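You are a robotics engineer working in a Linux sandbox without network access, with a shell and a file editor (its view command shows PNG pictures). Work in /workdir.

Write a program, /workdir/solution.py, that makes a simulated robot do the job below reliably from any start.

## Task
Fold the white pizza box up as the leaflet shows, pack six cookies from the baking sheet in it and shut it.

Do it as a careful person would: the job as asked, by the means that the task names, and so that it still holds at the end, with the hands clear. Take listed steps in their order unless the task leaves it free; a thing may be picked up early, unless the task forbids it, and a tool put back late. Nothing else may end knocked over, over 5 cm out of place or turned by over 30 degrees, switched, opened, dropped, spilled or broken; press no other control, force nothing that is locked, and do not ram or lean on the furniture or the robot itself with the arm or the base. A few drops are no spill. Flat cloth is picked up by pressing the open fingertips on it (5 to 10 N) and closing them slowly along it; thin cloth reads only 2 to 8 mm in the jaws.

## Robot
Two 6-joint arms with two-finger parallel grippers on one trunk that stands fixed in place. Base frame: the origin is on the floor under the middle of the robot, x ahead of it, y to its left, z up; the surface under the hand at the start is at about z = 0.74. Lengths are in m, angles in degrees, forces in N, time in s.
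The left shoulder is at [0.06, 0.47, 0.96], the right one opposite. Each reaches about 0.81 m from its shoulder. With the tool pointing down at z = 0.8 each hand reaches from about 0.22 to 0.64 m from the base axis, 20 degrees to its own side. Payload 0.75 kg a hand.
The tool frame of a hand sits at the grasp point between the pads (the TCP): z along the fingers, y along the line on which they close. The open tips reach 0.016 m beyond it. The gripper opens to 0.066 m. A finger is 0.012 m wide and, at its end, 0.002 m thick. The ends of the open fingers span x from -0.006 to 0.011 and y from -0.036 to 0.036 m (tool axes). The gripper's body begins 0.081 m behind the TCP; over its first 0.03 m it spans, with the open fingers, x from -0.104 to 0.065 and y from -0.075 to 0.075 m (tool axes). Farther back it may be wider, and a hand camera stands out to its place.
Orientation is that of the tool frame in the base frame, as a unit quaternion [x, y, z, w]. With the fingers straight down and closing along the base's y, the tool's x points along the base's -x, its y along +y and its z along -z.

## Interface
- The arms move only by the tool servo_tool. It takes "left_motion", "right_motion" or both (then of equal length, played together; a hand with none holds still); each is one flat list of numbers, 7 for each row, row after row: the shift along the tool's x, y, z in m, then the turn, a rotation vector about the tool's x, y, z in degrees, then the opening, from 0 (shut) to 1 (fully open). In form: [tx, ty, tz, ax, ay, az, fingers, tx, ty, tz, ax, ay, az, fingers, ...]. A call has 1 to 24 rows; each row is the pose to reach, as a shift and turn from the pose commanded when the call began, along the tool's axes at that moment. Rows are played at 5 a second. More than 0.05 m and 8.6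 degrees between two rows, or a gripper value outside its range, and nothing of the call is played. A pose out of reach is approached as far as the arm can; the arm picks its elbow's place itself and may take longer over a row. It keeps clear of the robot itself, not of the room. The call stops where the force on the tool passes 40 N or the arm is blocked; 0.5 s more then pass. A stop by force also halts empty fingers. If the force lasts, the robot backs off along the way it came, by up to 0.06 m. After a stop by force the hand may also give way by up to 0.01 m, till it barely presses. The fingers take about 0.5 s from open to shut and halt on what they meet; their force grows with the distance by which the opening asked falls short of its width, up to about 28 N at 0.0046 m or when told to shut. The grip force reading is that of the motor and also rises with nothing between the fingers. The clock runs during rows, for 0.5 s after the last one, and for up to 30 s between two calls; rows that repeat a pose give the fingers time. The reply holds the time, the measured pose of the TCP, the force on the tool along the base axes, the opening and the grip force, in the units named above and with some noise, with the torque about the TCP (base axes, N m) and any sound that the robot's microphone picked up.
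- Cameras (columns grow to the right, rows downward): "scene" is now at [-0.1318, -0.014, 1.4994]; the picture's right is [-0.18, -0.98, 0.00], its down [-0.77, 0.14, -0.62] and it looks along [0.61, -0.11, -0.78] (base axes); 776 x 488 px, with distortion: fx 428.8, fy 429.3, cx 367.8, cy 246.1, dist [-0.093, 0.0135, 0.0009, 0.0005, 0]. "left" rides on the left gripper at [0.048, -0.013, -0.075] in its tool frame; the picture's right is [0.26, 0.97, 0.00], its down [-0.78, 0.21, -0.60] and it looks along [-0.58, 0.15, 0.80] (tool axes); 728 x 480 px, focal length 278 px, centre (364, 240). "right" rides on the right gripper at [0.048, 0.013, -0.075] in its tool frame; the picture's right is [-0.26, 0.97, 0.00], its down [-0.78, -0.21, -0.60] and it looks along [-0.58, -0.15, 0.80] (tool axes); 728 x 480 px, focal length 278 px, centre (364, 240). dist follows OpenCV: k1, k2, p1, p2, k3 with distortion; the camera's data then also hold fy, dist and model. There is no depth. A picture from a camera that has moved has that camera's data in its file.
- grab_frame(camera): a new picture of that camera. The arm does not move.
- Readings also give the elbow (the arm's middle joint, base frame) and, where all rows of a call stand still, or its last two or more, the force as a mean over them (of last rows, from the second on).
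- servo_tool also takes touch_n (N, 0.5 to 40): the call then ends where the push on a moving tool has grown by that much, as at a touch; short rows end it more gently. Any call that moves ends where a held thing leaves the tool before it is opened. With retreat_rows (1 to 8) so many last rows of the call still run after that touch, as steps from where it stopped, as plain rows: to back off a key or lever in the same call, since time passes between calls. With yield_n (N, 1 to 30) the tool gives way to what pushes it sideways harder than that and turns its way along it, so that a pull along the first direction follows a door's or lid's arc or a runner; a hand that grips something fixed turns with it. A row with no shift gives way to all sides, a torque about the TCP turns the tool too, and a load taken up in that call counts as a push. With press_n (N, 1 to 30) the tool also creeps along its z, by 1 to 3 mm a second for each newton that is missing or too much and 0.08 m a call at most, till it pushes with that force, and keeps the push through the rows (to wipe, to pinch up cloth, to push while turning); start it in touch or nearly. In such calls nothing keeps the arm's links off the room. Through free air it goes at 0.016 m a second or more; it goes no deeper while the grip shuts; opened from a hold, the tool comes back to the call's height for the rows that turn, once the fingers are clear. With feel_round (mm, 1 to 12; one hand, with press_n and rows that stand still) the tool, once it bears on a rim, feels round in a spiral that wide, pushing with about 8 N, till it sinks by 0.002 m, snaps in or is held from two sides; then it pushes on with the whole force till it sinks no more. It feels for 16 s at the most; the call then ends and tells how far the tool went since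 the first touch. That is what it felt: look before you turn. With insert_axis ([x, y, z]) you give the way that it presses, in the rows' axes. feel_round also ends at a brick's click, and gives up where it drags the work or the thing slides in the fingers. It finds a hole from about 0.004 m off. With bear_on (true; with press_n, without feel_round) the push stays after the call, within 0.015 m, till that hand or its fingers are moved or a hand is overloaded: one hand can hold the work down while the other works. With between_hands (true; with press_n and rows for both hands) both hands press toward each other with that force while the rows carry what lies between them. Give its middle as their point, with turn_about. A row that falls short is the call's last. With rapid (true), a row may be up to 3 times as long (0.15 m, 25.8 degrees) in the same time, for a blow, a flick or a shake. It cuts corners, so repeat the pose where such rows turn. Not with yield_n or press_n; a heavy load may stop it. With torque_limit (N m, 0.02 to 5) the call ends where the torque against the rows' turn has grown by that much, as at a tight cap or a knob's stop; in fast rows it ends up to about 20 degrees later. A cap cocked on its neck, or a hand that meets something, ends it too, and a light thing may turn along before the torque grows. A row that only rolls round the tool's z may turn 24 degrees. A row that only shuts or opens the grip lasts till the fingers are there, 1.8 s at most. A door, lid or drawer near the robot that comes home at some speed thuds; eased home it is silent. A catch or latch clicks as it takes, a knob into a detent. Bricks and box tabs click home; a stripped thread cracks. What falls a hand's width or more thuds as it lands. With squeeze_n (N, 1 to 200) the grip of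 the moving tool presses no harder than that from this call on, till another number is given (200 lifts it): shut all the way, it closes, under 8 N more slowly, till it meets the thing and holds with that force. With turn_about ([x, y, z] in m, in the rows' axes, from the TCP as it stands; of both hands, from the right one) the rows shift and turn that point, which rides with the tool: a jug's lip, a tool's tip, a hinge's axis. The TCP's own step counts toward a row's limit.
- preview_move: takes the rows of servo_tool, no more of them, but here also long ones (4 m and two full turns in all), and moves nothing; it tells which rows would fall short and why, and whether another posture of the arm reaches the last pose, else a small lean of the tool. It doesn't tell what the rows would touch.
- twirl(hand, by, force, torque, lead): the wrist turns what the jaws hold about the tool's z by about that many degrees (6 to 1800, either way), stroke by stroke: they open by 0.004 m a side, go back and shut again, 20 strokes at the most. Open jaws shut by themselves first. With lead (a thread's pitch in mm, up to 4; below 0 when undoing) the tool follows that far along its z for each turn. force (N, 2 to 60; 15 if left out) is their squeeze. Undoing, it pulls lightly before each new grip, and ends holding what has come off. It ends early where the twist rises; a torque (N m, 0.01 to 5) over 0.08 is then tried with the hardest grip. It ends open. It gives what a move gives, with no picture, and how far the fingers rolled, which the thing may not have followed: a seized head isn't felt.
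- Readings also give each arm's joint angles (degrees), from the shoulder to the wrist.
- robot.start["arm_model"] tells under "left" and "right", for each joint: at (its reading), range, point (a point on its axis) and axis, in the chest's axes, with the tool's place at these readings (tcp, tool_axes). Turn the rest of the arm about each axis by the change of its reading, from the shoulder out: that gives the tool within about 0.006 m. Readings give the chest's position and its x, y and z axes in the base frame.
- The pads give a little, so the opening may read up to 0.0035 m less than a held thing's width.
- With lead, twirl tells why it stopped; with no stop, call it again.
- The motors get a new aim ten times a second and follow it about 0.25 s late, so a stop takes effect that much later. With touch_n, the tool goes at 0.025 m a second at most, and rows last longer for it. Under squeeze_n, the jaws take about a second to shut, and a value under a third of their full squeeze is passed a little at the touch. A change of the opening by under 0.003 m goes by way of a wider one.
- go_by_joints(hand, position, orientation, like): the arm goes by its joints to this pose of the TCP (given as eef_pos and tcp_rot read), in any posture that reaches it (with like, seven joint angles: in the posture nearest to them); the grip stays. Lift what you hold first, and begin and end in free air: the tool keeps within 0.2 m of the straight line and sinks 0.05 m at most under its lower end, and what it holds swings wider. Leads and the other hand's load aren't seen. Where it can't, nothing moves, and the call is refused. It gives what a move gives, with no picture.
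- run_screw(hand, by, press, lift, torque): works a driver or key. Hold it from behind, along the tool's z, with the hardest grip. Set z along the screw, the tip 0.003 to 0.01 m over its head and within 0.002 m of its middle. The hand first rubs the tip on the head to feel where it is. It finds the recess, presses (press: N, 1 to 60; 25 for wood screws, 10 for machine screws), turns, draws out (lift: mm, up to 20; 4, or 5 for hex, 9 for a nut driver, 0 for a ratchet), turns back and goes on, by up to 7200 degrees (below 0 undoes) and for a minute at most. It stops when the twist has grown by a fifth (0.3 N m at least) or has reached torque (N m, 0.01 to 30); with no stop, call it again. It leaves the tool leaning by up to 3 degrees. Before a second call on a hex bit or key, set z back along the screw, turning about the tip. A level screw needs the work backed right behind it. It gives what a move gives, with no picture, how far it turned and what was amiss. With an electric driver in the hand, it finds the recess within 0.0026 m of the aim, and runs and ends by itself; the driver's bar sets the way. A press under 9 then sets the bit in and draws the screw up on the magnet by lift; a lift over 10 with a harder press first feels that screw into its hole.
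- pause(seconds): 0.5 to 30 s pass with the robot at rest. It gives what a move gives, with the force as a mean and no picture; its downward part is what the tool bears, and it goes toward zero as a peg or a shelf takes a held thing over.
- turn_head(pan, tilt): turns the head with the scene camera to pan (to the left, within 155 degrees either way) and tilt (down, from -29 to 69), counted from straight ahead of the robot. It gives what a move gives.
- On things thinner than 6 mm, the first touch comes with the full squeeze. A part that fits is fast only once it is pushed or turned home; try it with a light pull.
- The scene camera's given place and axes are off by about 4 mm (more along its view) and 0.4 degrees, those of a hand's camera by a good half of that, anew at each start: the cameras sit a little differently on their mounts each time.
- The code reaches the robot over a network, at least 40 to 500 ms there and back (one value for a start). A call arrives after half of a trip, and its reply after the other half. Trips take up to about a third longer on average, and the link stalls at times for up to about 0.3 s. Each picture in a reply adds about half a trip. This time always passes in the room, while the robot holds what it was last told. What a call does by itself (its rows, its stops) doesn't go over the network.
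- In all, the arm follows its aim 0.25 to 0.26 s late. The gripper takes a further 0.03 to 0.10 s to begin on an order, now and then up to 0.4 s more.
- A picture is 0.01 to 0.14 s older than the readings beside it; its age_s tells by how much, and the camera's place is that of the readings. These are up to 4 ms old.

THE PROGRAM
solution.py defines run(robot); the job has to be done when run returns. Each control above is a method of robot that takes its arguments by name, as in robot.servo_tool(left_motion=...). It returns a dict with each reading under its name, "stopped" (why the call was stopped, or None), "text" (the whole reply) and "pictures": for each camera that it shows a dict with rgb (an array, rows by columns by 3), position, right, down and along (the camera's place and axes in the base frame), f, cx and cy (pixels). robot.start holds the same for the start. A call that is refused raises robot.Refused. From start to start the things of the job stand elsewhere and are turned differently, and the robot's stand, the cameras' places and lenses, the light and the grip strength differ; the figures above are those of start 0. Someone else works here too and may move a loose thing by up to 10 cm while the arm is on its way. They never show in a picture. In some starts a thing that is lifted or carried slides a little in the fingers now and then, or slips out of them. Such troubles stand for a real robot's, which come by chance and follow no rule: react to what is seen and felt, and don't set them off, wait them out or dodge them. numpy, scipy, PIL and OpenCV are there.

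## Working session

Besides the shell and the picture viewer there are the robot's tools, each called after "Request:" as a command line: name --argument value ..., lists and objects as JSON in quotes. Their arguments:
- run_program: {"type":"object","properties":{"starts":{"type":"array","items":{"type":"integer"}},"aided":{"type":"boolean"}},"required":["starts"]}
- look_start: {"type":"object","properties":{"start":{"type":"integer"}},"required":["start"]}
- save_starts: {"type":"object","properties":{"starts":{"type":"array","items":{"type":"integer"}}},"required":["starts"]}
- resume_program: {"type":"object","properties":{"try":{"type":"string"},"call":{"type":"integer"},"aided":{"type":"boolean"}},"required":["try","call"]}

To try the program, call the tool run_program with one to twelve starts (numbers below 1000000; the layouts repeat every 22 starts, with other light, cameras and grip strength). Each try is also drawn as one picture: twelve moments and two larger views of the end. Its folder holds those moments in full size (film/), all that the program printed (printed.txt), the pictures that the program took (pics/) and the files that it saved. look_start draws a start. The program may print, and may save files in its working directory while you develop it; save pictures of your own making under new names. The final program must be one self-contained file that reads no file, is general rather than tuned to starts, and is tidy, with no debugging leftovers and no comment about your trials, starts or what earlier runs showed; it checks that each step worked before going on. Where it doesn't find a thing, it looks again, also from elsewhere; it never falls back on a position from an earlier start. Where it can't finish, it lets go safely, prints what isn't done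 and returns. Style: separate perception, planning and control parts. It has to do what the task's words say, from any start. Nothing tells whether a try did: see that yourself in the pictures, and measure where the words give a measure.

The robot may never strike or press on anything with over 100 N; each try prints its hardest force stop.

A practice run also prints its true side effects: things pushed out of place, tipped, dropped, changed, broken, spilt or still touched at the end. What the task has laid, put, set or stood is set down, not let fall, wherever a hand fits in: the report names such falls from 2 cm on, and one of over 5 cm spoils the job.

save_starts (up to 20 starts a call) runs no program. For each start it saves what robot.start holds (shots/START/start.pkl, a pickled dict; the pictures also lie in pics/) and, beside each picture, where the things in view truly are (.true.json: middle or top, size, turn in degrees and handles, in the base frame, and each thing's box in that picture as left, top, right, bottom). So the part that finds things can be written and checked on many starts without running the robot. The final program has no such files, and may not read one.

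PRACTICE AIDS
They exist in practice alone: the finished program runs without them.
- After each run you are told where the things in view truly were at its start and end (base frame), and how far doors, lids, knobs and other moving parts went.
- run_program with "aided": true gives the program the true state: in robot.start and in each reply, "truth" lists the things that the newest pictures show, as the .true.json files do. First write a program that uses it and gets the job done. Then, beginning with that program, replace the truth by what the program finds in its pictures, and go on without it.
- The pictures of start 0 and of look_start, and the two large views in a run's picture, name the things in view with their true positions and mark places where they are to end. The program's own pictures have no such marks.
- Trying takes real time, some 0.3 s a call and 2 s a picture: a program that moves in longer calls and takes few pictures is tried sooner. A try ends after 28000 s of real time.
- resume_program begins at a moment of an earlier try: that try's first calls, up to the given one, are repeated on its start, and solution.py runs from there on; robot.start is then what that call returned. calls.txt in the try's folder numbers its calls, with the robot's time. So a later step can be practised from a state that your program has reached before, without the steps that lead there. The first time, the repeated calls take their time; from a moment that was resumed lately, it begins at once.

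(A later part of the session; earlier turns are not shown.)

```bash
cd /workdir; cat skills.py; cat main_dev.py
```

```text
from lib import *
def peak_for(rest): return rest/.6+14
def strain(a,poses,other=None,keep=None):
    q,e=a.K.solve(*poses[0][:2]);c=0
    for w in poses:
        q,e=a.K.ik(w[0],w[1],q)
        if e>1e-3: return 100+e*1e4
        S=a.body(q,w[2] if len(w)>2 and w[2] is not None else .05);low=S[:,2]-S[:,3];m=min((low[8:]-TABLE-.028).min(),(S[:,0]-S[:,3]-.172+(a.K.fk(q-a.off())[0]-w[0])[0])[low<.87].min(initial=1),1 if other is None else gap(S,other)-.01)
        if keep is not None: keep.append(S)
        c=max(c,max(0,abs(q[5])-140)+max(0,q[4]-120)*5+max(0,16-q[4]+a.off()[4])*3+max(0,32-q[2])*3+abs(q[5])*.02+max(0,-m)*2e3)
    return c
def best(a,fn,options,tag='',other=True,step=.7,quiet=False):
    S=a.o.body() if other is True else other;out=[]
    for i,o in enumerate(options):
        if out and min(out)[0]<i*step: break
        out.append((strain(a,fn(o),S)+i*step,i,o))
    c,i,o=min(out);a.cost=c-i*step
    if c-i*step>12 and not quiet: log('STRAIN',tag,round(c-i*step),o)
    return o
def lean(a,p,t,R):
    u=unit([*(p-a.K.pt[0])[:2],0]);return rot(np.cross(u,UP),t)@R
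def park(a):
    s=1 if a.h=='left' else -1;p=A([.27,s*.40,.95]);a.travel(p,rot('z',-s*45)@DOWN,z=.9,hold=0)
class Flap:
    N=21
    def __init__(f,a,b,k,ys=(0,.02,-.02,.04,-.04,.06,-.06),cap=42):
        f.a=a;f.b=b;f.k=k;f.L=PAN[k][3]*1e-3+.0035*(k=='iw');f.d=.016;f.z=0;f.t0=-2.6;f.gain=1;f.cap=cap;f.locate()
        def fn(o): f.y,f.s=o;return[f.P(0,.066,.03),f.P(0,.066)]+[f.P(t,.055) for t in(14,21,27,33,39)]
        f.y,f.s=best(a,fn,[(y,s) for y in ys if abs(y)<.05 or k[-1]!='w' or y*f.H[:,1]@b.B[:,1]<0 for s in(1,-1)],k);f.cost=a.cost
        q=a.K.solve(*f.P(0,.05))[0]
        for t in range(0,cap+1,2):
            q,e=a.K.ik(*f.P(t,.05),q)
            if t>20 and not(e<1e-4 and 14<q[4]-a.off()[4]<123 and q[2]>30): break
            f.cap=t
    def locate(f):
        b=f.b;f.o,f.H=b.hinge(f.k);f.ph=b.ang[f.k]
        if f.k=='iw': f.o,f.H=b.hinge('wt');f.o=f.o+f.H[:,0]*.0035;f.ph+=b.ang['wt']
    def sync(f): f.a.d.pic(f.a.h);f.b.sync();f.locate()
    def P(f,t,w,z=0,dx=0):
        R=f.H@rot('y',-t)@frame([0,0,-1],[f.s,0,0]);return f.o+f.H@A([-f.d-dx,f.y,f.z+z+.0015+.002*max(0,sin(t))])+R[:,1]*f.s*(w/2+.001),R
    def W(f,t,w,g=None,N=None,dx=0,z=0): return(*f.P(t,w,z,dx),w if g is None else g,f.N if N is None else N,-f.s*(w/2+.002))
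    def pt(f,ph,r): return f.d+r*cos(ph)+.0015*sin(ph),-.0015+r*sin(ph)-.0015*cos(ph)
    def gap(f,ph,t):
        X,Z=f.pt(ph,np.linspace(0,f.L,193));s=-X*sin(t)+Z*cos(t);u=X*cos(t)+Z*sin(t)-np.maximum(0,s-.012)*.12
        return(u[s>=0].max() if(s>=0).any() else u[-1])-.002
    def roll(f,ph,s):
        X,Z=f.pt(ph,f.L);t=np.degrees(np.arctan2(Z,X)-np.arcsin(min(1,s/np.hypot(X,Z))))
        if ph>90+t: X,Z=f.pt(ph,f.L-s);t=np.degrees(np.arctan2(Z,X))
        return t
    def share(f):
        a=f.a;R=a.true()[1];F=a.force();M=a.moment()-np.cross(R@TIP,F);return .5+f.s*(M@np.cross(R[:,1],UP))/max(F[2],5)/.068
    def rep(f,tag): f.a.rep(tag,f.H)
    def settle(f):
        p,R=f.a.true();w=f.a.width();t=np.degrees(np.arcsin(R[2,1]*f.s));f.z=np.clip((p-R[:,1]*f.s*(w/2+.001))[2]-f.o[2]-.0015,-.003,.003)
    def track(f,ph0,t0,top):
        X,Z=f.pt(ph0,f.L);s=0 if ph0<2 else max(0,Z*cos(t0)-X*sin(t0));out=[]
        for ph in np.arange(ph0,top,.5):
            X,Z=f.pt(ph,f.L);t=np.degrees(np.arctan2(Z,X)-np.arcsin(min(1,s/np.hypot(X,Z))))
            if t>f.cap or ph-t>88: break
            out.append((max(t,t0)+1e-4*len(out),f.gap(ph,t),ph))
        return A(out).T
    def seat(f,flat):
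        a=f.a;t=f.t0+(0 if flat else .3 if f.ph<8 else 1);f.z=0;f.N*=f.gain;N=f.N
        a.go(*f.P(t,OPEN,.005),OPEN,fix=1);ok=a.go(*f.W(t,OPEN,N=N*.8),hold=1);shs=[];Fs=[]
        if ok: f.settle()
        for i in range(4):
            if not ok: break
            F=a.force()[2];sh=f.share();shs.append(sh);Fs.append(F);level=not flat or .5<sh<.95
            if i and(level and N-1<F<30 or i==3): break
            if not level: t+=np.clip((sh-.75)*.7,-.4,.3);f.t0=t=np.clip(t,-3.2,-2.2)
            f.z+=.001*np.clip((F-28)/4,0,2)-.001*np.clip((N*(1 if i else .8)+1-F)/3,0,2);ok=a.go(*f.W(t,OPEN),hold=1)
        f.msg=f'{f.k} {f.ph:.0f} t{t:.1f} z{f.z*1e3:.1f} sh{f1(shs[-2:],1)} F{f1(Fs,0)} N{f.N:.0f}';return t if ok else None
    def tilt(f): return np.degrees(np.arcsin(f.a.true()[1][2,1]*f.s))
    def stroke(f,top):
        a=f.a;ph0=f.ph;flat=ph0<3;f.N=17 if flat else 16 if ph0<7 else 15;f.d=0;X,Z=f.pt(ph0,f.L);f.d=min(.026,.063+max(0,Z-.012)*.12-X);t0=f.seat(flat)
        if t0 is None: return
        dx=.002;T,Wd,Ph=f.track(ph0,t0,24 if flat else top);end=T[-1];g=max(Wd[-1]-.014,.012);seated=f.tilt()
        if flat:
            t0-=.4
            if not a.path([f.W(t0,Wd[0],g,dx=-.001)],squeeze_n=8,hold=3): return
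            up=f.tilt()-seated+.25
            if up>.25: t0-=up;a.path([f.W(t0,Wd[0],g,dx=-.001)],hold=1)
        if not a.path([f.W(t0,Wd[0],g,dx=0 if flat else dx)],squeeze_n=14 if flat else 9 if ph0<7 else 7,hold=1 if flat else 3): return
        seen=a.width();Wd=Wd+np.clip(seen-Wd[0],-.004,.004);f.msg+=f' dt{f.tilt()-seated:.1f}'
        ts=np.r_[t0+.4*np.arange(1,7),np.arange(t0+3.4,end-.5,1.2),end] if flat else np.r_[t0+1,t0+2.5,np.arange(t0+4.5,end-1,3),end]
        way=lambda ts,dx,k=0:[f.W(t,np.interp(t,T,Wd),g,(f.N+max(0,t)*(.45 if flat else .17))*(1 if not k else min(1,.2+t/20)),dx=dx) for t in ts]
        ok=a.path(way(ts,dx),hold=1 if flat else 4);f.a.d.pic(a.h);f.rep(f.msg+f' w{seen*1e3:.0f} top {Ph[-1]:.0f} w{Wd[-1]*1e3:.0f}')
        if ok: a.path(way(np.linspace(end,t0+3,int(end/6)+2)[1:],0,1)+[f.W(t0+3,Wd[0],g,0,z=.001),f.W(t0+3,OPEN,OPEN,0,z=.001)],hold=1)
    def fold(f,dwell=20):
        a=f.a;a.travel(*f.P(0,OPEN,.02),OPEN);f.sync();bad=0
        while bad<7:
            need=50 if f.ph<48 else max(50,wring_plan(a,f.b,f.k)[0][0]-17)
            if f.ph>=need: break
            ph=f.ph;n=a.stops;f.stroke(95 if f.ph<12 else 125);f.gain*=.85 if a.stops>n else 1;p,R=a.want();a.path([(p+UP*.004,R,None,0),(p+UP*.006,R,OPEN),f.P(0,OPEN,.012)],hold=0);f.sync();bad+=f.ph<ph+2
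        a.go(*f.P(0,OPEN,.05),hold=0)
        if bad>=7: raise Unreachable('not folded')
        for i in range(2):
            if f.b.ang[f.k]<74: wring(a,f.b,f.k,dwell)
def wring_plan(a,b,k,peak=136):
    h,H=b.hinge(k);L=PAN[k][3]*1e-3;r=L-.019
    def fn(o):
        e0,e1,y,s=o;ph=max(b.ang[k],e0-17);out=.6*L*(cos(ph)-cos(e0));es=np.r_[e0,e0,np.linspace(e0,e1,9)[1:]]
        zs=[L*(sin(ph)-sin(e0))]*2+[.001]+[.002]*7;E=[H@rot('y',-e) for e in es]
        return[(h+H@A([out,y,z])+E[:,0]*(r+.03*(i==0)),frame(-E[:,0],E[:,2]*s),0 if i>1 else .046) for i,(E,z) in enumerate(zip(E,zs))]
    opts=[(e0,e1,y,s) for e0 in sorted({max(b.ang[k],e) for e in(58,66,74,82,90)}) for e1 in range(peak,peak-21,-5) for y in(0,.03,-.03,.055,-.055) for s in(1,-1)]
    opts.sort(key=lambda o:max(0,o[0]-17-b.ang[k])*.8+o[0]*.15+peak-o[1]+abs(o[2])*40);o=best(a,fn,opts,k,step=.08);return o,fn(o)[1:]
def wring(a,b,k,dwell):
    o,w=wring_plan(a,b,k);p,R,g=w[0];ph=b.ang[k]
    pinch(a,p-R[:,2]*.015,R,.015,g);ok=a.path(w[1:],step=.012,ang=6,hold=2);a.d.pic(a.h);a.rep(f'wring {k} {ph:.0f} {f1(o[:2],0)} {o[2:]}')
    if ok: a.d.call('pause',seconds=dwell);a.path([(*x[:2],0) for x,e in zip(w[::-1],np.linspace(o[1],o[0],9)) if e>.6*o[1]],hold=0)
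    unpinch(a,.03,.04);a.d.pic(a.h);b.sync();a.rep('rest')
def crease(a,b,k,peak=163,dwell=4):
    h,H=b.hinge(k);L=PAN[k][3]*1e-3;ph=b.ang[k]
    def fn(o):
        y,yaw=o;R=H@rot('z',yaw)@DOWN;out=[]
        for e in np.linspace(ph,peak,13):
            E=H@rot('y',-e);out.append((h+H[:,1]*y+E[:,0]*L+UP*.0015*abs(cos(e))+H[:,0]*np.interp(e,[90,120,150],[0,.0035,.007]),R,0,np.interp(e,[85,105,130,155],[5,9,9,4])))
        return out
    o=best(a,fn,[(y,yaw) for y in(0,.03,-.03) for yaw in(0,180)],k);w=fn(o);p,R=w[0][:2]
    a.travel(p+UP*.008,R,0);a.go(p+UP*.004,R,fix=1);a.path(w[:1],hold=1);a.rep(f'crease {k} {o}');a.path(w[1:6],hold=0);a.rep('mid');ok=a.path(w[6:],hold=2);a.rep('top');a.d.call('pause',seconds=dwell)
    a.path([(x[0]+UP*.004,R,0,0) for x in w[-2:2:-1]]+[(w[3][0]+UP*.035,R)],hold=0);a.d.pic(a.h);b.sync();a.rep('rest')
def room(b,x,closed):
    """largest y of the box centre that keeps it off the cookie sheet"""
    t=b.d.seen['baking sheet'];R=rot('z',t['yaw'])[:2,:2];sx,sy=A(t['size'][:2])/2;u=np.linspace(-1,1,30)[:,None]
    P=np.r_[u*[sx,0]+[0,sy],u*[sx,0]-[0,sy],u*[0,sy]+[sx,0],u*[0,sy]-[sx,0]]@R.T+t['centre'][:2]
    return P[np.abs(P[:,0]-x)<.115,1].min(initial=1)-(.105 if closed else .207)-.008
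def pinch(a,p,R,depth=.018,g=.04,S=200):
    a.travel(p-R[:,2]*.015,R,g);a.go(p+R[:,2]*depth,R,g,fix=1);a.go(p+R[:,2]*depth,R,0,squeeze_n=S,hold=3);a.rep('pinch')
def unpinch(a,back=.035,g=.045):
    p,R=a.want();a.path([(p,R,g),(p,R,g),(p-R[:,2]*back,R,g)],hold=0)
def carry(a,b,k,o,yaw):
    def grip(o_,B_,k,y,s):
        h,H=b.hinge(k);D=B_@b.B.T;h=o_+D@(h-b.o);H=D@H;return h+H@A([.024*cos(b.ang[k]),y,.048]),H@frame([0,0,-1],[s,0,0])
    B1=rot('z',yaw);g=best(a,lambda x:[grip(b.o,b.B,*x),grip(o,B1,*x)],[(k,y,s) for y in(0,.03,-.03,.06,-.06) for k in('ls','rs') if b.ang[k]>65 for s in(1,-1)],'carry')
    p,R=grip(b.o,b.B,*g);pinch(a,p,R,.025,.055);p1,R1=grip(o,B1,*g);a.go(p1+R1[:,2]*.025+UP*.001,R1,step=.012,ang=3);unpinch(a,.04,.06);a.d.pic(a.h);b.sync();a.rep('carried')
def pin_pose(a,b,xs,y,other,tilts=range(0,41,5)):
    def fn(o):
        t,x,w=o;p=b.W(x,y,1.5);R=lean(a,p,t,b.B@rot('z',w)@DOWN);return[(p+UP*z,R,0) for z in(.06,0)]
    return fn(best(a,fn,[(t,x,w) for t in tilts for x in xs for w in(180,0,90,-90)],'pin',other,.1))[1][:2]
def pin(a,p,R,N=15):
    a.travel(p+UP*.008,R,0);a.go(p+UP*.001,R,0,N,0,hold=1);a.rep('pin')
def unpin(a):
    p,R=a.want();a.path([(p+UP*.003,R,0,0),(p+UP*.08,R)],hold=0)
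def ear_way(b,k,s,peak=165,side=86):
    h,H=b.hinge(k,{PAN[k][0]:side});up=H[:,1]*np.sign(H[2,1]);out=[]
    for e in np.linspace(b.ang[k],peak,9):
        E=H@rot('y',-e);out.append((h+E[:,0]*.044+up*.009,frame(-up,E[:,2]*s),0))
    return out
def ear_cost(a,b,k): return min((strain(a,ear_way(b,k,s)),s) for s in(1,-1))
def ear(a,b,k,dwell=6):
    s=best(a,lambda s:ear_way(b,k,s),(1,-1),k);w=ear_way(b,k,s);p,R,_=w[0]
    pinch(a,p-R[:,2]*.016,R,.016,.035,12);ok=a.path(w[1:],step=.012,ang=8,hold=2);a.d.pic(a.h);a.rep(f'ear {k} {s}');a.d.call('pause',seconds=dwell)
    a.path(w[-2:3:-1],hold=0);unpinch(a,.035,.025);a.d.pic(a.h);b.sync();a.rep('ear rest')
def D(a): return A([-cos(a),sin(a)])
def chain(ph,ps,r): return(48.2*D(ph)+6.9*D(ph+min(ps*.85,90))+r*D(ph+ps)+1.5*D(ph+ps-90))*1e-3
def fpose(b,uz,tilt,w,x,s):
    o,H=b.hinge('fw');R=H@rot('y',tilt)@frame([0,0,-1],[s,0,0]);return o+H@A([-uz[0],x,uz[1]])+R[:,1]*s*(w/2+.001),R
def raise_front(a,b,shift):
    l=a.o;d=a.d;h,H=b.hinge('rs')
    def grip(o): y,s,t=o;return[(h+H@A([0,y,.022]),H@rot('y',t)@frame([0,0,-1],[s,0,0]))]
    p,R=grip(best(a,grip,[(y,s,t) for t in(3,10) for y in(.06,.04) for s in(1,-1)],'hold'))[0]
    pinch(a,p-R[:,2]*.025,R,.025,.055);a.go(p+UP*.036,R,step=.012);d.pic('left');a.rep('lifted')
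    def fn(o):
        top,t,x,s=o;out=[]
        for u,z,tt in[(125,30,t),(122,4,t),(87,4,t)]+[(87*cos(ph)+3*sin(ph),max(4,87*sin(ph)-3*cos(ph)),t) for ph in np.linspace(10,top,7)]:
            q,Q=fpose(b,A([-u,z])*1e-3,tt,-.002,x,s);out.append((q-Q[:,1]*s*.034,Q,OPEN))
        return out
    o=best(l,fn,[(top,t,x,s) for top in(96,85,75) for t in(44,) for x in(.04,.02) for s in(1,-1)],'slip');w=fn(o)
    l.travel(*w[0]);l.path(w[1:3],step=.012);d.pic('left');l.rep(f'slipped {o}')
    a.go(p+UP*.001,R,step=.012);l.path(w[3:7],step=.02);d.pic('left');l.rep('half');l.path(w[7:],step=.02,hold=3);d.pic('left');l.rep('raised')
    l.path([w[-2],w[-3],(w[-3][0]-w[-3][1][:,2]*.05,w[-3][1])],hold=0);a.go(p+UP*.001+shift,R,step=.015);unpinch(a,.04,.06);d.pic('left');b.sync();l.rep('front rest')
VARIANT=[0]
ROLL=[(90,0,36,35),(90,22,35,33),(90,45,33,30),(90,68,32,27),(90,90,32,24),(90,105,31,21),(90,120,30,18),(90,135,29,14),(90,150,28,10),(90,165,27,6),(90,180,26,0)]
def roll_way(b,o):
    t1,x,s,side=o;ph0=b.ang['fw'];ps0=b.ang['wt']+b.ang['iw'];h,H=b.hinge('fw');out=[]
    def pose(c,t,w,k=1):
        R=H@rot('y',t)@rot('x',side*k)@frame([0,0,-1],[s,0,0]);return h+H@A([-c[0],x,c[1]])+R[:,1]*s*(w/2+.001),R,w
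    c=chain(ph0,ps0,47);out=[pose(c+[-.014,-.004],40,.012),pose(c+[-.012,-.018],40,.012),pose(chain(ph0+4,ps0,38),40,.012),pose(chain((ph0+90)/2,ps0,38),38,.012)]
    for ph,ps,r,t in ROLL:
        c=chain(ph,max(ps,ps0),r);t=max(t,t1);out.append(pose(c,t,.03 if ps<10 else .06 if ps<=90 else(c[0]+.0015)/cos(t)-.002+np.interp(ps,[105,150,165],[.016,.005,0])))
    return out
def side_hold(b,o):
    k,y,s,back=o;h,H=b.hinge(k);return h+H@A([0,y*np.sign(H[:,1]@b.B[:,1]),.022]),H@rot('y',-3)@rot('x',-back*np.sign(H[:,1]@b.B[:,1]))@frame([0,0,-1],[s,0,0])
def roll_plan(l,b):
    a=l.o;out=[];ways=[(t,x,s,side) for side in(0,-15,-30,-42) for t in(0,4,8) for x in(.05,.02,0) for s in(1,-1)]
    ways.sort(key=lambda o:o[0]*2+abs(o[3])*.3+abs(o[1]-.05)*80);cache={}
    for hold in[(k,y,s,back) for k in('rs','ls') for y,back in((.03,20),(.055,25)) for s in(1,-1)]:
        S=[];c=strain(a,[(*side_hold(b,hold),0)],None,S)
        if c>15: continue
        o=best(l,lambda o:roll_way(b,o),ways,'',S[0],.15,True);out.append((c+l.cost+ways.index(o)*.15+2*(hold[0]=='ls'),hold,o))
    return min(out)
def roll_front(l,b):
    a=l.o;c,hold,o=roll_plan(l,b);log('roll',round(c),hold,o);park(l);p,R=side_hold(b,hold);pinch(a,p-R[:,2]*.025,R,.025,.055);a.go(p-UP*.001,R,0,10,0,hold=2)
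    a.d.pic('scene');b.sync();a.rep('held');w=roll_way(b,o);l.travel(*w[0],z=.87)
    for i,j in((1,5),(5,7),(7,9),(9,11),(11,13),(13,15)):
        l.path(w[i:j],step=.008,ang=4,hold=1,squeeze_n=200);l.d.pic(l.h);l.rep('roll')
    P,Q=w[-1][:2]
    def rep(tag): l.d.pic(l.h);l.rep(tag)
    l.go(P-UP*.002,Q,0,hold=5,squeeze_n=200);rep('shut');a.go(p,R,0,0);unpinch(a,.04,.06)
    def fn(o): h,H=b.hinge('fw');return[(h+H@A([-.006,o[0],.051+z]),H@rot('y',-o[1])@rot('x',o[2])@frame([0,0,-1],[0,o[3],0]),0) for z in(.02,0)]
    b.sync();o=best(a,fn,[(x,t,side,s) for t in(20,30,40) for x,side in((-.07,0),(-.07,15),(-.08,30)) for s in(1,-1)],'top');a.travel(*fn(o)[0]);a.d.pic('right');b.sync();u=fn(o);a.go(u[1][0]+UP*.005,u[1][1],fix=1)
    l.go(*l.want(),0,squeeze_n=9)
    for N in(10,18,26): a.go(*u[1],N,0,hold=2);a.d.pic('right');a.rep(f'top {o}')
    for S in(5,3,1.5): l.go(*l.want(),0,squeeze_n=S,hold=6);rep(f'S {S}')
    l.go(*l.want(),.02,squeeze_n=200,hold=3);rep('open');l.go(*l.want(),.035,hold=3);rep('open')
    for N in(14,6,0): a.go(*u[1],N,0,hold=2);rep(f'N {N}')
    a.go(u[1][0]+UP*.03+b.B[:,1]*.06,u[1][1]);rep('off')
    unpinch(l,.06,.04);l.d.pic(l.h);b.sync();l.rep('front done')
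def lid_point(b,bw,l,x,r,z):
    o,R=b.panel('l',{'bw':bw,'l':l});return o+R@A([x,150+r,z])*1e-3,R
def lift_lid(a,b):
    def fn(o):
        t,s=o;return[(lid_point(b,th*.56,th*.44,92,115,27)[0],b.B@rot('x',np.interp(th,[0,45,100],[0,t*.8,t]))@frame([0,0,-1],[s,0,0]),0) for th in np.linspace(0,t+55,9)]
    o=best(a,fn,[(t,s) for t in(45,38,30,22) for s in(1,-1)],'lift');w=fn(o);p,R,_=w[0]
    pinch(a,p+UP*.014,R,.014,.04,8);a.path(w[1:],step=.015,ang=5,hold=5);a.d.pic('scene');a.rep(f'lid lifted {o}')
    ok=a.path(w[-2:3:-1],step=.02,hold=0);unpinch(a,.05,.03);a.d.pic('scene');b.sync();a.rep('lid rest')
def sweep_lid(a,b):
    bw0,l0=b.ang['bw'],b.ang['l'];ths=np.r_[np.linspace(bw0+l0-5,150,8),160,168,174,180]
    def fn(o):
        t,yaw=o;out=[]
        for th in ths:
            bw=np.interp(th,[bw0+l0-5,160,180],[bw0-2,86,90]);p,R=lid_point(b,bw,th-bw,0,np.interp(th,[60,120],[165,140]),-1.5-np.interp(th,[90,170],[5,1])-27*np.tan(np.radians(max(0,90-t-th))))
            out.append((p,b.B@rot('x',-t)@rot('z',yaw)@DOWN,0))
        return out
    o=best(a,fn,[(t,yaw) for t in(30,22,15) for yaw in(90,-90,180,0)],'sweep');w=fn(o)
    a.travel(w[0][0]+b.B@A([0,.03,.02]),w[0][1],0,z=.98)
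    for i,j in((0,5),(5,8),(8,9),(9,10),(10,11),(11,12)):
        a.path(w[i:j],step=.015,hold=2);a.d.pic('scene');a.rep(f'sweep {o} {ths[j-1]:.0f}')
    a.go(*w[-1],10,0,hold=3);a.d.pic('scene');a.rep('pressed');unpin(a);a.d.pic('scene');b.sync();a.rep('let go')
def fence(l,b):
    p=b.W(0,-110,14)
    def fn(o): return[(p+UP*z,b.B@rot('x',o[0])@rot('z',o[1])@DOWN,.05) for z in(.06,0)]
    w=fn(best(l,fn,[(t,yaw) for t in(25,35) for yaw in(90,-90)],'fence',None));l.travel(w[0][0]-b.B[:,1]*.015,*w[0][1:]);l.go(*w[1])
def begin(robot):
    d=Link(robot);b=Box(d);a=Arm(d,'right');l=Arm(d,'left');a.o=l;l.o=a;a.calib(b)
    for x,y,yaw,t in[(20,-60,0,0),(-50,20,70,20),(40,60,-60,0),(-30,240,-100,0)]:
        a.travel(b.W(x,y,110),rot('z',yaw)@rot('x',t)@DOWN);a.calib(b)
    a.touch(b.W(0,30,1.5),DOWN);park(a);d.pic('scene')
    for x,y,yaw,t0 in[(30,-190,-90,0),(0,-120,-40,25),(50,-150,-140,10)]:
        p=b.W(x,y,120);fn=lambda t:[(p,lean(l,p,t,rot('z',yaw)@DOWN))];l.travel(*fn(best(l,fn,range(t0,50,5),other=None))[0]);l.calib(b)
    l.touch(*pin_pose(l,b,(0,30),-128,None));park(l)
    return d,b,a,l
import sys,traceback; sys.path.insert(0,'/workdir')
from skills import *
def run(robot):
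    d,b,a,l=begin(robot);VARIANT[0]=0 if b.o[0]<.4 else 1 if b.o[1]>-.23 else 2;y0=b.o[1];y0=min(y0,-.185,room(b,.385,0)-.02);at=lambda x,y:A([x,y,b.o[2]])
    def look(y=200):
        a.travel(b.W(0,y,130),b.B@rot('z',180)@DOWN,0);d.pic('scene');b.sync()
    def tray():
        f=min((Flap(a,b,k) for k in('ls','rs')),key=lambda f:f.cost+(b.o[0]-.405)*(100 if f.k=='ls' else -100));f.fold()
        k='rs' if f.k=='ls' else 'ls';carry(a,b,f.k,at(.43 if k=='rs' else .35,y0),180)
        Flap(a,b,k).fold();carry(a,b,'rs',at(.385 if y0<-.21 else .36,y0),180)
        if min(b.ang['ls'],b.ang['rs'])<70: raise Unreachable('sides')
        look();pin(l,*pin_pose(l,b,(0,),-150,None));ear(a,b,'lbe');ear(a,b,'rbe');unpin(l);park(l)
        for k in('lfe','rfe'): ear(a,b,k)
        carry(a,b,'rs',at(.385,y0),180);look(150);log('#front')
        raise_front(a,b,A([-.01,np.clip(min(-.12,room(b,.385,1)-.025)-b.o[1],0,.12),0]));look(150)
        roll_front(l,b);park(l);look();a.rep('#tray');save(d,b,a,l)
    def lid():
        y=max(y0,min(-.1,room(b,.385,b.ang['iw']>70)))
        for k,x in(('llw',.37),('rlw',.44),('lf',.39)):
            carry(a,b,'rs',at(x,y),180);Flap(a,b,k).fold(10);crease(a,b,k,163 if k!='lf' else 168,3 if k!='lf' else 12)
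        carry(a,b,'rs',at(.385,y),180);look(260)
        pin(l,*pin_pose(l,b,(0,30,55),-50,None,(15,20,25,30,35)));lift_lid(a,b);unpin(l);fence(l,b);sweep_lid(a,b);park(a);park(l);d.pic('scene');a.rep('end')
    try:
        tray()
    except Unreachable: log(traceback.format_exc()[-500:])
```

```bash
cd /workdir; cat vis.py dry.py mon.py lg; ls runs | tail -20; ls runs/054_start6 runs/054_start6/film; nproc; free -g
```

```text
import numpy as np, cv2, json
from scipy.spatial.transform import Rotation as Rot
from scipy.ndimage import map_coordinates
A=np.array
HALF=A([(0,-203.6),(36,-203.6),(38,-206.6),(68,-206.6),(70,-203.6),(90.8,-203.6),(93.3,-156.6),(99,-156.6),(99,-158.8),(132.6,-158.8),(142.6,-140),(142.6,-98),(144.6,-98),(144.6,100),(142.6,100),(142.6,137),(132.6,155.6),(100,155.6),(93.5,157.5),(103,161.6),(113.5,171),(123.5,184.5),(132,202),(132,323),(92.7,337),(92.5,342.5),(88,345.5),(75.8,383.4),(0,383.4)])*1e-3
def outline(half=None):
    H=HALF if half is None else half
    return np.r_[H[1:-1],H[-2:0:-1]*[-1,1]]
SLOTS=[A([(34.5,-96.7),(34.5,-92.5),(71,-92.5),(71,-96.7)])*1e-3,A([(-71,-96.7),(-71,-92.5),(-34.5,-92.5),(-34.5,-96.7)])*1e-3]
def samples(step=0.006):
    P=[];T=[];I=[];k=0
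    for poly in [outline()]+SLOTS:
        for a,b in zip(poly,np.roll(poly,-1,0)):
            L=np.linalg.norm(b-a);k+=1
            if L<0.008: continue
            n=max(1,int(L/step))
            for t in (np.arange(n)+.5)/n: P.append([*(a+(b-a)*t),0.003]);T.append([*((b-a)/L),0]);I.append(k-1)
    return A(P),A(T),A(I)
class Cam:
    def __init__(s,c):
        s.c=c;s.R=Rot.from_matrix(A([c['right'],c['down'],c['along']]).T).as_matrix();s.p=A(c['position'],float);s.rgb=c['rgb']
    @staticmethod
    def load(f):
        c=json.load(open(f+'.json'));c['rgb']=cv2.imread(f+'.png')[...,::-1].copy();return Cam(c)
    def px(s,q):
        c=s.c;z=np.maximum(q[...,2],1e-3);x,y=q[...,0]/z,q[...,1]/z
        if 'dist' in c:
            k1,k2,p1,p2,k3=c['dist'];r2=np.minimum(x*x+y*y,3);k=1+k1*r2+k2*r2*r2+k3*r2**3
            x,y=x*k+2*p1*x*y+p2*(r2+2*x*x),y*k+p1*(r2+2*y*y)+2*p2*x*y
        return np.stack([c['f']*x+c['cx']-.5,c.get('fy',c['f'])*y+c['cy']-.5],-1)
def fit_flat(cam,o,B,ranges=(40,30,20,12,8,5,3,3),dbg=None):
    """returns camera (p,R) in box frame"""
    P,T,I=samples();N=np.c_[T[:,1],-T[:,0],T[:,2]]
    R=B.T@cam.R;p=B.T@(cam.p-o)
    blue=cv2.GaussianBlur(cam.rgb[...,2].astype(np.float32),(0,0),0.7);lum=cam.rgb.max(2).astype(np.float32)
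    dark=cv2.morphologyEx((lum<55).astype(np.uint8),cv2.MORPH_OPEN,np.ones((7,7)));dark=cv2.dilate(dark,np.ones((7,7))).astype(np.float32)
    H,W=blue.shape;p0=p.copy()
    for rg in ranges:
        f=lambda X,p=p,R=R:cam.px((X-p)@R)
        u=f(P);t=f(P+T*1e-3)-u;t/=np.linalg.norm(t,axis=1)[:,None]+1e-9;n=np.c_[t[:,1],-t[:,0]];n*=np.sign(((f(P+N*1e-3)-u)*n).sum(1))[:,None]
        s=np.arange(-rg-1,rg+1.01,0.5);L=u[:,None]+s[None,:,None]*n[:,None]
        pr=map_coordinates(blue,[L[...,1],L[...,0]],order=1,mode='nearest');dk=map_coordinates(dark,[L[...,1],L[...,0]],order=0,cval=1)
        g=(pr[:,:-4]-pr[:,4:])*(dk[:,2:-2]<.5);sc=g*np.exp(-.5*(s[2:-2]/rg)**2);k=np.clip(sc.argmax(1),1,g.shape[1]-2);i=np.arange(len(k))
        a,b,c=g[i,k-1],g[i,k],g[i,k+1];d=s[2:-2][k]+0.5*np.clip(.5*(a-c)/np.minimum(a-2*b+c,-1e-6),-.5,.5)
        ok=(b>15)&(dk[:,len(s)//2]<.5)&(((P-p)@R)[:,2]>0.03)&(a>0)&(c>0)
        tgt=u+d[:,None]*n
        for it in range(4):
            def res(x): return ((cam.px((P[ok]-p-x[:3])@(Rot.from_rotvec(x[3:]).as_matrix()@R))-tgt[ok])*n[ok]).sum(1)
            r=res(np.zeros(6));J=A([(res(e*1e-5)-r)/1e-5 for e in np.eye(6)]).T
            sg=max(0.5,rg/6);w=1/(1+(r/sg)**2)/sg**2;Pw=np.diag([1/.004**2]*3+[0]*3)
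            x=-np.linalg.solve(J.T@(J*w[:,None])+Pw+1e-6*np.eye(6),J.T@(w*r)+Pw@np.r_[p-p0,0,0,0])
            p=p+x[:3];R=Rot.from_rotvec(x[3:]).as_matrix()@R
    if dbg is not None: dbg.update(I=I[ok],r=r,P=P[ok],scale=np.linalg.norm(((cam.px((P+N*1e-3-p)@R)-cam.px((P-p)@R))*n).sum(1)[:,None],axis=1)[ok])
    return p,R,int((np.abs(r)<1).sum()),float(np.median(np.abs(r)))
def ortho(cam,p,R,s=2000,yr=(-0.22,0.40),xr=(-0.155,0.155)):
    Y,X=np.meshgrid(np.arange(yr[0],yr[1],1/s),np.arange(xr[0],xr[1],1/s))
    uv=cam.px((np.stack([X,Y,0*X+.003],-1)-p)@R).astype(np.float32)
    im=cv2.remap(cam.rgb[...,::-1].copy(),uv[...,0],uv[...,1],cv2.INTER_CUBIC)
    for poly in [outline()]+SLOTS: cv2.polylines(im,[np.round((poly[:,::-1]-[yr[0],xr[0]])*s*8).astype(np.int32)],True,(0,0,255),1,cv2.LINE_AA,3)
    return im
import sys;sys.path.insert(0,'/workdir')
import lib,skills
from skills import *
lib.LOG=sys.stdout;lib.save=skills.save=lambda *a:0
def setup(n):
    st=pickle.load(open(f'shots/{n}/start.pkl','rb'));T={}
    for c in('left','right','scene'):
        for t in json.load(open(f'shots/{n}/pics/000_{c}.true.json'))['things']: T[t['name']]=t
    T.setdefault('baking sheet',dict(name='baking sheet',centre=[.4,.3,0],size=[.15,.25],yaw=90))
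    st['truth']=list(T.values())
    class Rb: start=st
    return Rb
def path(a,wps,step=.03,ang=7,**k):
    x=a.plan(wps,step,ang)[-1];a.g,a.qd,a.s,a.F,a.side=x[2:];return True
sync=Box.sync
def once(b):
    if not hasattr(b,'o'): sync(b)
    return b
Arm.path=path;Arm.true=Arm.want;Arm.rep=lambda *a:0;Link.pic=lambda *a:0;Link.call=lambda *a,**k:0;Box.sync=once
rd=Arm.read;Arm.read=lambda a:a.qd if hasattr(a,'qd') else rd(a);Arm.force=lambda a:A([0,0,20.]);Arm.calib=lambda *a:0;Arm.refit=lambda *a:0;Flap.share=lambda f:.7
def after(o,name,fx):
    f=getattr(o,name)
    def g(*a,**k): r=f(*a,**k);fx(*a);return r
    setattr(o,name,g)
after(Flap,'stroke',lambda f,top:f.b.ang.update({f.k:5 if f.ph<3 else 22 if f.ph<10 else .6*(top-20)}))
after(skills,'wring',lambda a,b,k,*_:b.ang.update({k:82}))
after(skills,'crease',lambda a,b,k,*_:b.ang.update({k:95}))
after(skills,'ear',lambda a,b,k,*_:b.ang.update({k:87}))
after(skills,'carry',lambda a,b,k,o,yaw:b.__dict__.update(o=o,B=rot('z',yaw)))
after(skills,'raise_front',lambda a,b,s:(b.ang.update(fw=44),b.__dict__.update(o=b.o+s)))
after(skills,'roll_front',lambda a,b:b.ang.update(fw=90,wt=90,iw=90))
after(skills,'lift_lid',lambda a,b:b.ang.update(bw=25,l=8))
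if __name__=='__main__':
    import main_dev
    for n in sys.argv[1:]: print('==',n);main_dev.run(setup(n))
import sys,cv2,numpy as np,glob
run=sorted(glob.glob('/workdir/runs/*'+(sys.argv[1] if sys.argv[1]!='-' else '')+'*'))[-1]
cols=int(sys.argv[2]);sc=float(sys.argv[3]);ims=[]
for n in sys.argv[4:]:
    for f in sorted(glob.glob(f'{run}/{n}.png')):
        im=cv2.resize(cv2.imread(f),(int(728*sc),int(480*sc)),interpolation=cv2.INTER_AREA)
        cv2.putText(im,f.split('/')[-1][:-4],(4,16),0,0.55,(0,255,255),2);ims.append(im)
ims+=[ims[0]*0]*(-len(ims)%cols)
cv2.imwrite('/workdir/v/a.png',np.vstack([np.hstack(ims[i:i+cols]) for i in range(0,len(ims),cols)]))
#!/bin/bash
for f in $(ls -d /workdir/runs/$1*); do echo "== $f"; grep -v 'calib\|^touch\|pinch r\|^  \|Traceback\|^$' $f/log.txt | sed -E 's/ e \[[^]]*\] \[[^]]*\]//; s/^STOP stopped in (row [0-9]+) \((left|right) hand\): (.{30}).*/STOP \1 \2 \3/; s/ d[0-9]+ z[-0-9.]+ t[-0-9.]+//; s/ 74[12]\]/]/' | cut -c1-190 | sed -n "${2:-1},${3:-999}p"; tail -n 2 $f/printed.txt | cut -c1-200; done
048_start6
049_start0
049_start13
049_start6
050_start0
050_start19
050_start6
050_start7
051_start0
051_start19
051_start6
052_start0
052_start19
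052_start6
053_start0
053_start19
053_start6
054_start0
054_start10
054_start6
runs/054_start6:
calls.txt
film
film.png
log.txt
p001r.json
p001r.png
p003r.json
p003r.png
p005r.json
p005r.png
p007r.json
p007r.png
p009r.json
p009r.png
p014s.json
p014s.png
p016l.json
p016l.png
p018l.json
p018l.png
p020l.json
p020l.png
p026r.json
p026r.png
p037r.json
p037r.png
p040r.json
p040r.png
p047r.json
p047r.png
p050r.json
p050r.png
p057r.json
p057r.png
p060r.json
p060r.png
p067r.json
p067r.png
p070r.json
p070r.png
p077r.json
p077r.png
p081r.json
p081r.png
p088r.json
p088r.png
p090r.json
p090r.png
p100r.json
p100r.png
p103r.json
p103r.png
p110r.json
p110r.png
p113r.json
p113r.png
p120r.json
p120r.png
p123r.json
p123r.png
p129r.json
p129r.png
p132r.json
p132r.png
p138r.json
p138r.png
p142r.json
p142r.png
p149r.json
p149r.png
p151s.json
p151s.png
p160r.json
p160r.png
p164r.json
p164r.png
p170r.json
p170r.png
p174r.json
p174r.png
p182r.json
p182r.png
p186r.json
p186r.png
p193r.json
p193r.png
p197r.json
p197r.png
p203r.json
p203r.png
p205s.json
p205s.png
p211l.json
p211l.png
p214l.json
p214l.png
p217l.json
p217l.png
p219l.json
p219l.png
p223l.json
p223l.png
p225s.json
p225s.png
p232s.json
p232s.png
p235l.json
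p235l.png
p237l.json
p237l.png
p239l.json
p239l.png
p241l.json
p241l.png
p243l.json
p243l.png
p245l.json
p245l.png
p247l.json
p247l.png
p252r.json
p252r.png
p257r.json
p257r.png
p259r.json
p259r.png
p261r.json
p261r.png
p263l.json
p263l.png
p265l.json
p265l.png
p267l.json
p267l.png
p269l.json
p269l.png
p271l.json
p271l.png
p273l.json
p273l.png
p275l.json
p275l.png
p277l.json
p277l.png
p279l.json
p279l.png
p281l.json
p281l.png
p284s.json
p284s.png
pics
printed.txt
solution.py
state284.pkl

runs/054_start6/film:
00_0s.png
01_25s.png
02_48s.png
03_72s.png
04_100s.png
05_148s.png
06_196s.png
07_258s.png
08_314s.png
09_392s.png
10_454s.png
11_519s.png
2
               total        used        free      shared  buff/cache   available
Mem:               3           0           3           0           0           3
Swap:              0           0           0
```

View /workdir/runs/054_start6/film.png

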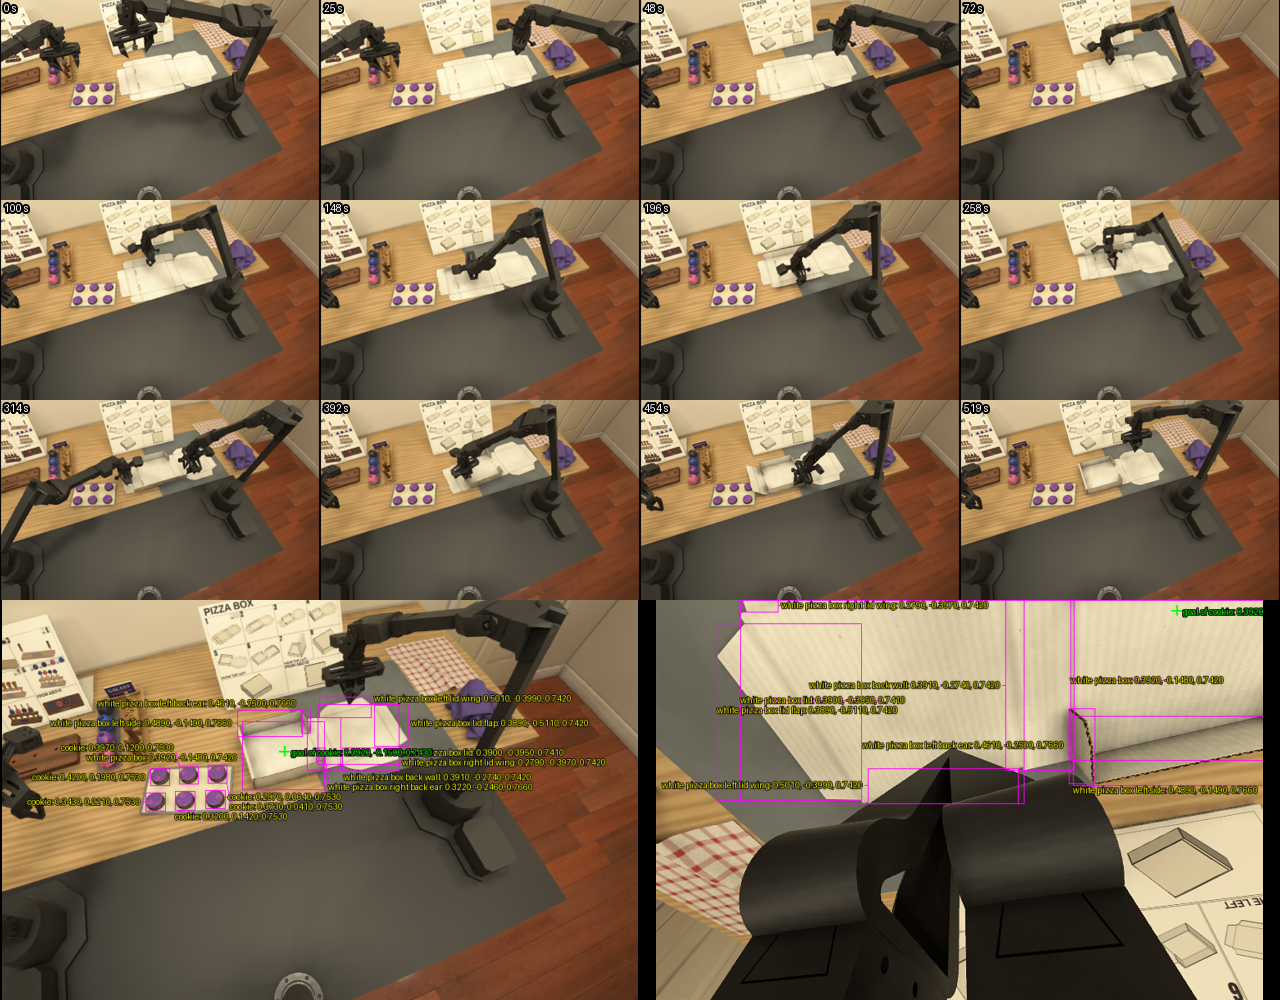

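View /workdir/v/leaf.png

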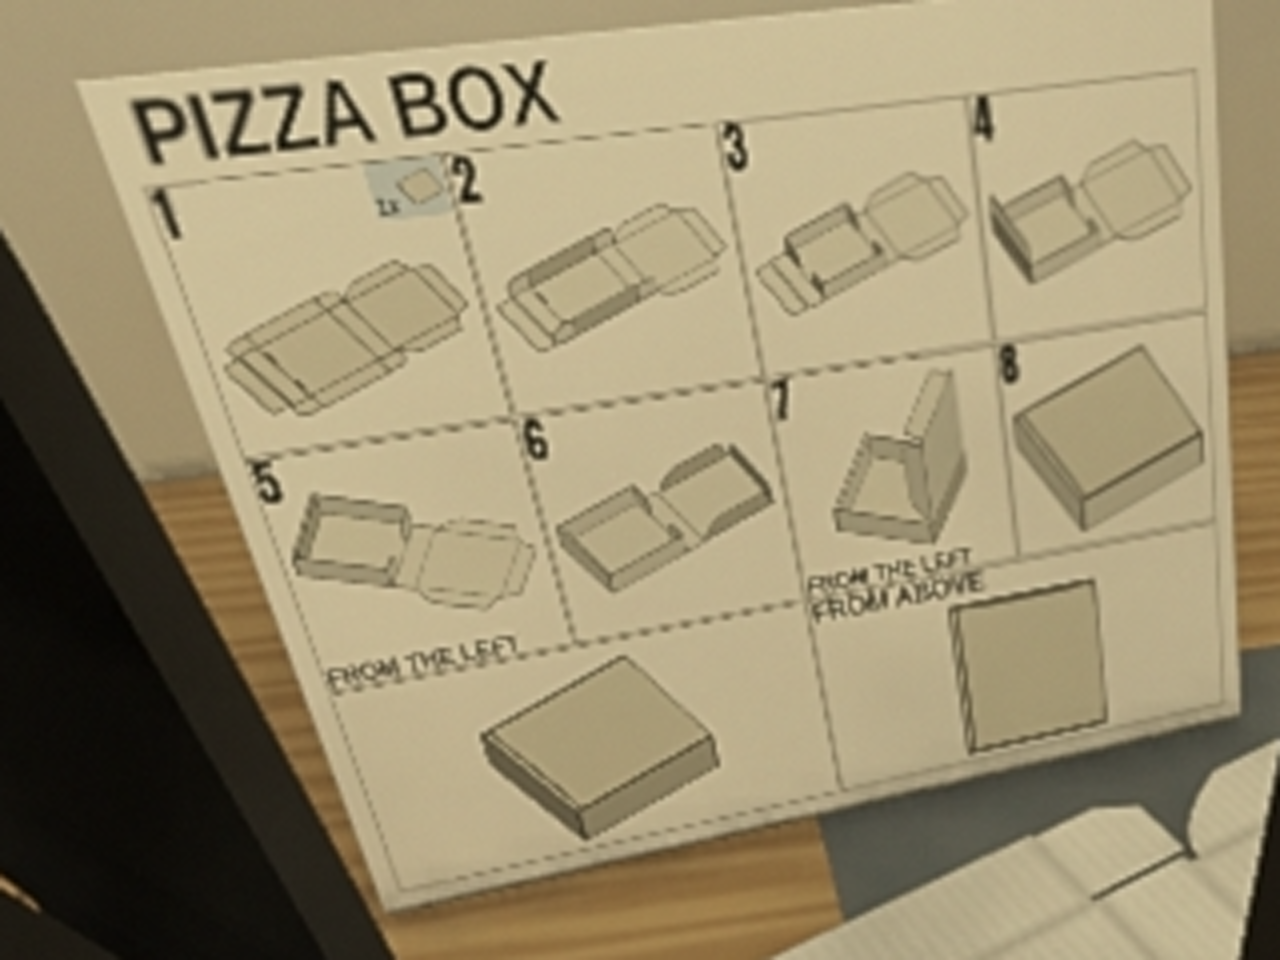

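```bash
cd /workdir; ./lg 054_start6; cat runs/054_start6/printed.txt | cut -c1-300
```

```text
== /workdir/runs/054_start6
37 ls 0 t-2.6 z-0.4 sh[1.2 0.8] F[20 22 20 21] N17 dt0.0 w58 top 24 w57 r F [8 3 27] w 57.2 12 box[377 -220] 174 ls=23
47 ls 5 t-2.3 z-0.3 sh[0.8 0.7] F[17 23] N16 dt0.5 w61 top 61 w54 r F [7 4 17] w 49.6 6 box[367 -221] 175 ls=56
57 ls 21 t-1.6 z-0.4 sh[0.2 -0.1] F[19 23] N15 dt0.3 w59 top 80 w47 r F [2 1 20] w 45.1 6 box[364 -222] 175 ls=79
67 ls 38 t-1.6 z-0.3 sh[-0.1 0.0] F[19 20] N15 dt-0.2 w55 top 121 w20 r F [4 3 15] w 13.8 6 box[364 -222] 175 ls=135
77 wring ls 72 [72 136] (0, 1) r F [0 -1 4] w 1.4 33 box[374 -219] 174 ls=136 lfe=-2 lbe=-2
81 rest r F [0 0 -3] w 39.7 0 box[370 -220] 175 ls=81
88 carried r F [1 0 -4] w 60.3 0 box[433 -247] 179 ls=81
100 rs 0 t-3.0 z0.4 sh[0.4 0.7] F[21 24 24 28] N17 dt-0.2 w61 top 24 w60 r F [9 4 26] w 59.0 12 box[430 -245] 180 rs=25 ls=81
110 rs 5 t-2.7 z0.5 sh[1.0 0.9] F[23 23] N16 dt0.2 w62 top 62 w54 r F [8 3 24] w 52.7 7 box[438 -245] 179 rs=62 ls=81
120 rs 23 t-2.0 z0.4 sh[0.1 -0.0] F[17 22] N15 dt0.3 w61 top 84 w47 r F [4 0 24] w 44.1 7 box[446 -245] 178 rs=86 ls=81
129 rs 34 t-2.0 z0.0 sh[-0.1 0.1] F[20 22] N15 dt-0.0 w51 top 107 w30 r F [3 -0 18] w 20.0 0 box[458 -245] 176 rs=121 ls=81
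138 wring rs 64 [64 136] (0, -1) r F [-6 -2 2] w 1.9 33 box[466 -249 744] 174 t1 rs=134 ls=81
142 rest r F [1 1 -3] w 39.8 0 box[467 -250] 174 rs=80 ls=81
149 carried r F [0 -0 -2] w 59.9 0 box[392 -242] -180 ls=81 rs=80
153 pin l F [-2 4 24] w 0.0 25 box[392 -242] -180
160 ear lbe 1 r F [-5 -3 4] w 2.2 14 box[393 -243] -180 lbe=165 ls=84
164 ear rest r F [-0 -0 -2] w 25.2 0 box[394 -243] -180 lbe=84 ls=81
170 ear rbe 1 r F [3 -3 -0] w 2.9 14 box[394 -243] -180 rbe=162 rs=89
174 ear rest r F [1 -1 -4] w 25.2 0 box[394 -243] -180 rbe=89 rs=80
182 ear lfe -1 r F [-4 -2 0] w 2.0 18 box[413 -265 745] -170 t2 lfe=155 ls=83 lbe=84 rs=80
186 ear rest r F [0 -0 -3] w 25.2 0 box[410 -259] -169 lfe=74 ls=82 rs=80 lbe=84
193 ear rfe -1 r F [4 3 -2] w 1.9 18 box[402 -265] -176 rfe=158 rs=85 rbe=89 lfe=74 ls=81
197 ear rest r F [1 1 -3] w 25.2 0 box[399 -269] -174 rfe=78 rs=80 lfe=74 ls=81 rbe=89
203 carried r F [1 -0 -2] w 59.2 0 box[393 -246] -180 ls=82 lbe=84 lfe=74 rfe=78
#front
211 lifted r F [1 0 -4] w 1.8 34 box[395 -246 761] 180 t9 rbe=89 rs=78 rfe=78 lbe=84 ls=81
214 slipped (96, 44, 0.04, 1) l F [-3 4 2] w 65.9 0 box[396 -245 762] 179 t10 rbe=89 rs=78 rfe=78 lfe=74
217 half l F [-4 8 0] w 65.9 0 box[399 -248 746] 179 t2 rbe=89 rs=86 iw=7 wt=9 rfe=81 fw=34 lfe=74
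219 raised l F [-4 9 1] w 65.9 0 box[398 -250 746] 179 t2 rbe=89 rs=87 iw=6 wt=6 rfe=90 fw=89 lfe=89
223 front rest l F [3 -4 -2] w 65.9 0 box[389 -152] 179 rbe=89 rs=80 rfe=90 fw=43 lfe=89
roll 3 ('rs', 0.055, -1, 25) (0, 0.05, 1, 0)
232 held r F [-4 -4 18] w 1.9 34 box[389 -151] 180 rbe=89 rs=92 rfe=90 lbe=84 fw=43 ls=79
235 roll l F [-4 6 2] w 30.3 0 box[389 -151] 180 rbe=89 iw=3 rs=92 wt=4 rfe=90 fw=86 lfe=89
237 roll l F [-3 5 4] w 60.0 0 box[389 -151] 180 rbe=89 iw=14 wt=26 rs=92 rfe=90 fw=91 lfe=94
239 roll l F [-0 3 5] w 60.3 2 box[389 -151] 180 rfe=90 wt=59 rbe=89 iw=24 fw=90 rs=92 lfe=97
241 roll l F [-0 4 9] w 48.3 2 box[389 -151] 180 rfe=90 wt=85 iw=30 rbe=89 fw=82 rs=92 lfe=89
243 roll l F [2 -2 3] w 27.7 2 box[389 -150] -180 rfe=90 iw=78 fw=88 wt=78 rs=92 lfe=89 lbe=84
245 roll l F [-3 5 1] w 11.5 17 box[389 -150] -180 rfe=90 iw=104 fw=89 wt=71 rs=92 lfe=90 lbe=84
247 shut l F [-4 4 0] w 8.6 24 box[390 -150] -180 rfe=90 iw=110 fw=90 wt=70 rs=92 lfe=90 lbe=84
257 top (-0.07, 30, 15, 1) r F [-7 -6 16] w 0.0 24 box[392 -149] 180 rfe=90 lfe=90 iw=110 fw=90 wt=70 ls=88 rs=92
259 top (-0.07, 30, 15, 1) r F [-3 -4 21] w 0.0 24 box[392 -149] 180 rfe=90 lfe=90 iw=110 fw=90 wt=70 ls=88 rs=92
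261 top (-0.07, 30, 15, 1) r F [1 1 30] w 0.0 24 box[392 -149] 180 rfe=90 lfe=90 iw=110 fw=90 wt=70 ls=88 rs=92
263 S 5 l F [0 -3 0] w 8.6 25 box[392 -149] 180 rfe=90 lfe=90 iw=108 fw=90 wt=72 ls=88 rs=92
265 S 3 l F [1 -2 1] w 8.6 25 box[392 -149] 180 rfe=90 lfe=90 iw=106 fw=90 wt=74 ls=88 rs=92
267 S 1.5 l F [1 -2 -0] w 8.6 25 box[392 -149] 180 rfe=90 lfe=90 iw=105 fw=90 wt=75 ls=89 rs=92
SOUND ['heard: click, click']
269 open l F [1 -1 -0] w 20.3 0 box[392 -149] 180 rfe=90 lfe=90 fw=90 iw=91 wt=88 ls=89 rs=89
271 open l F [1 -1 0] w 35.6 0 box[392 -149] 180 rfe=90 lfe=90 fw=90 iw=89 wt=90 ls=89 rs=89
273 N 14 l F [2 -2 0] w 35.6 0 box[392 -149] 180 rfe=90 lfe=90 fw=89 iw=89 wt=90 ls=89 rs=89
275 N 6 l F [0 -2 1] w 35.6 0 box[392 -149] 180 t1 rfe=90 lfe=90 fw=89 iw=89 wt=90 ls=89 rs=89
277 N 0 l F [2 -1 -1] w 35.6 0 box[392 -148] 180 t1 rfe=90 lfe=90 fw=89 iw=89 wt=90 ls=89 rs=89
279 off l F [1 -1 1] w 35.6 0 box[392 -148] 180 rfe=90 fw=89 iw=89 wt=90 ls=89 lfe=90 rs=89 lbe=84
281 front done l F [1 -2 -2] w 40.6 0 box[392 -148] 180 wt=90 rfe=90 ls=89 iw=89 fw=89 lfe=90 rs=89 lbe=84
284 #tray r F [5 0 -1] w 0.0 24 box[392 -148] 180 lbe=84 rbe=89 ls=89
saved 284
```

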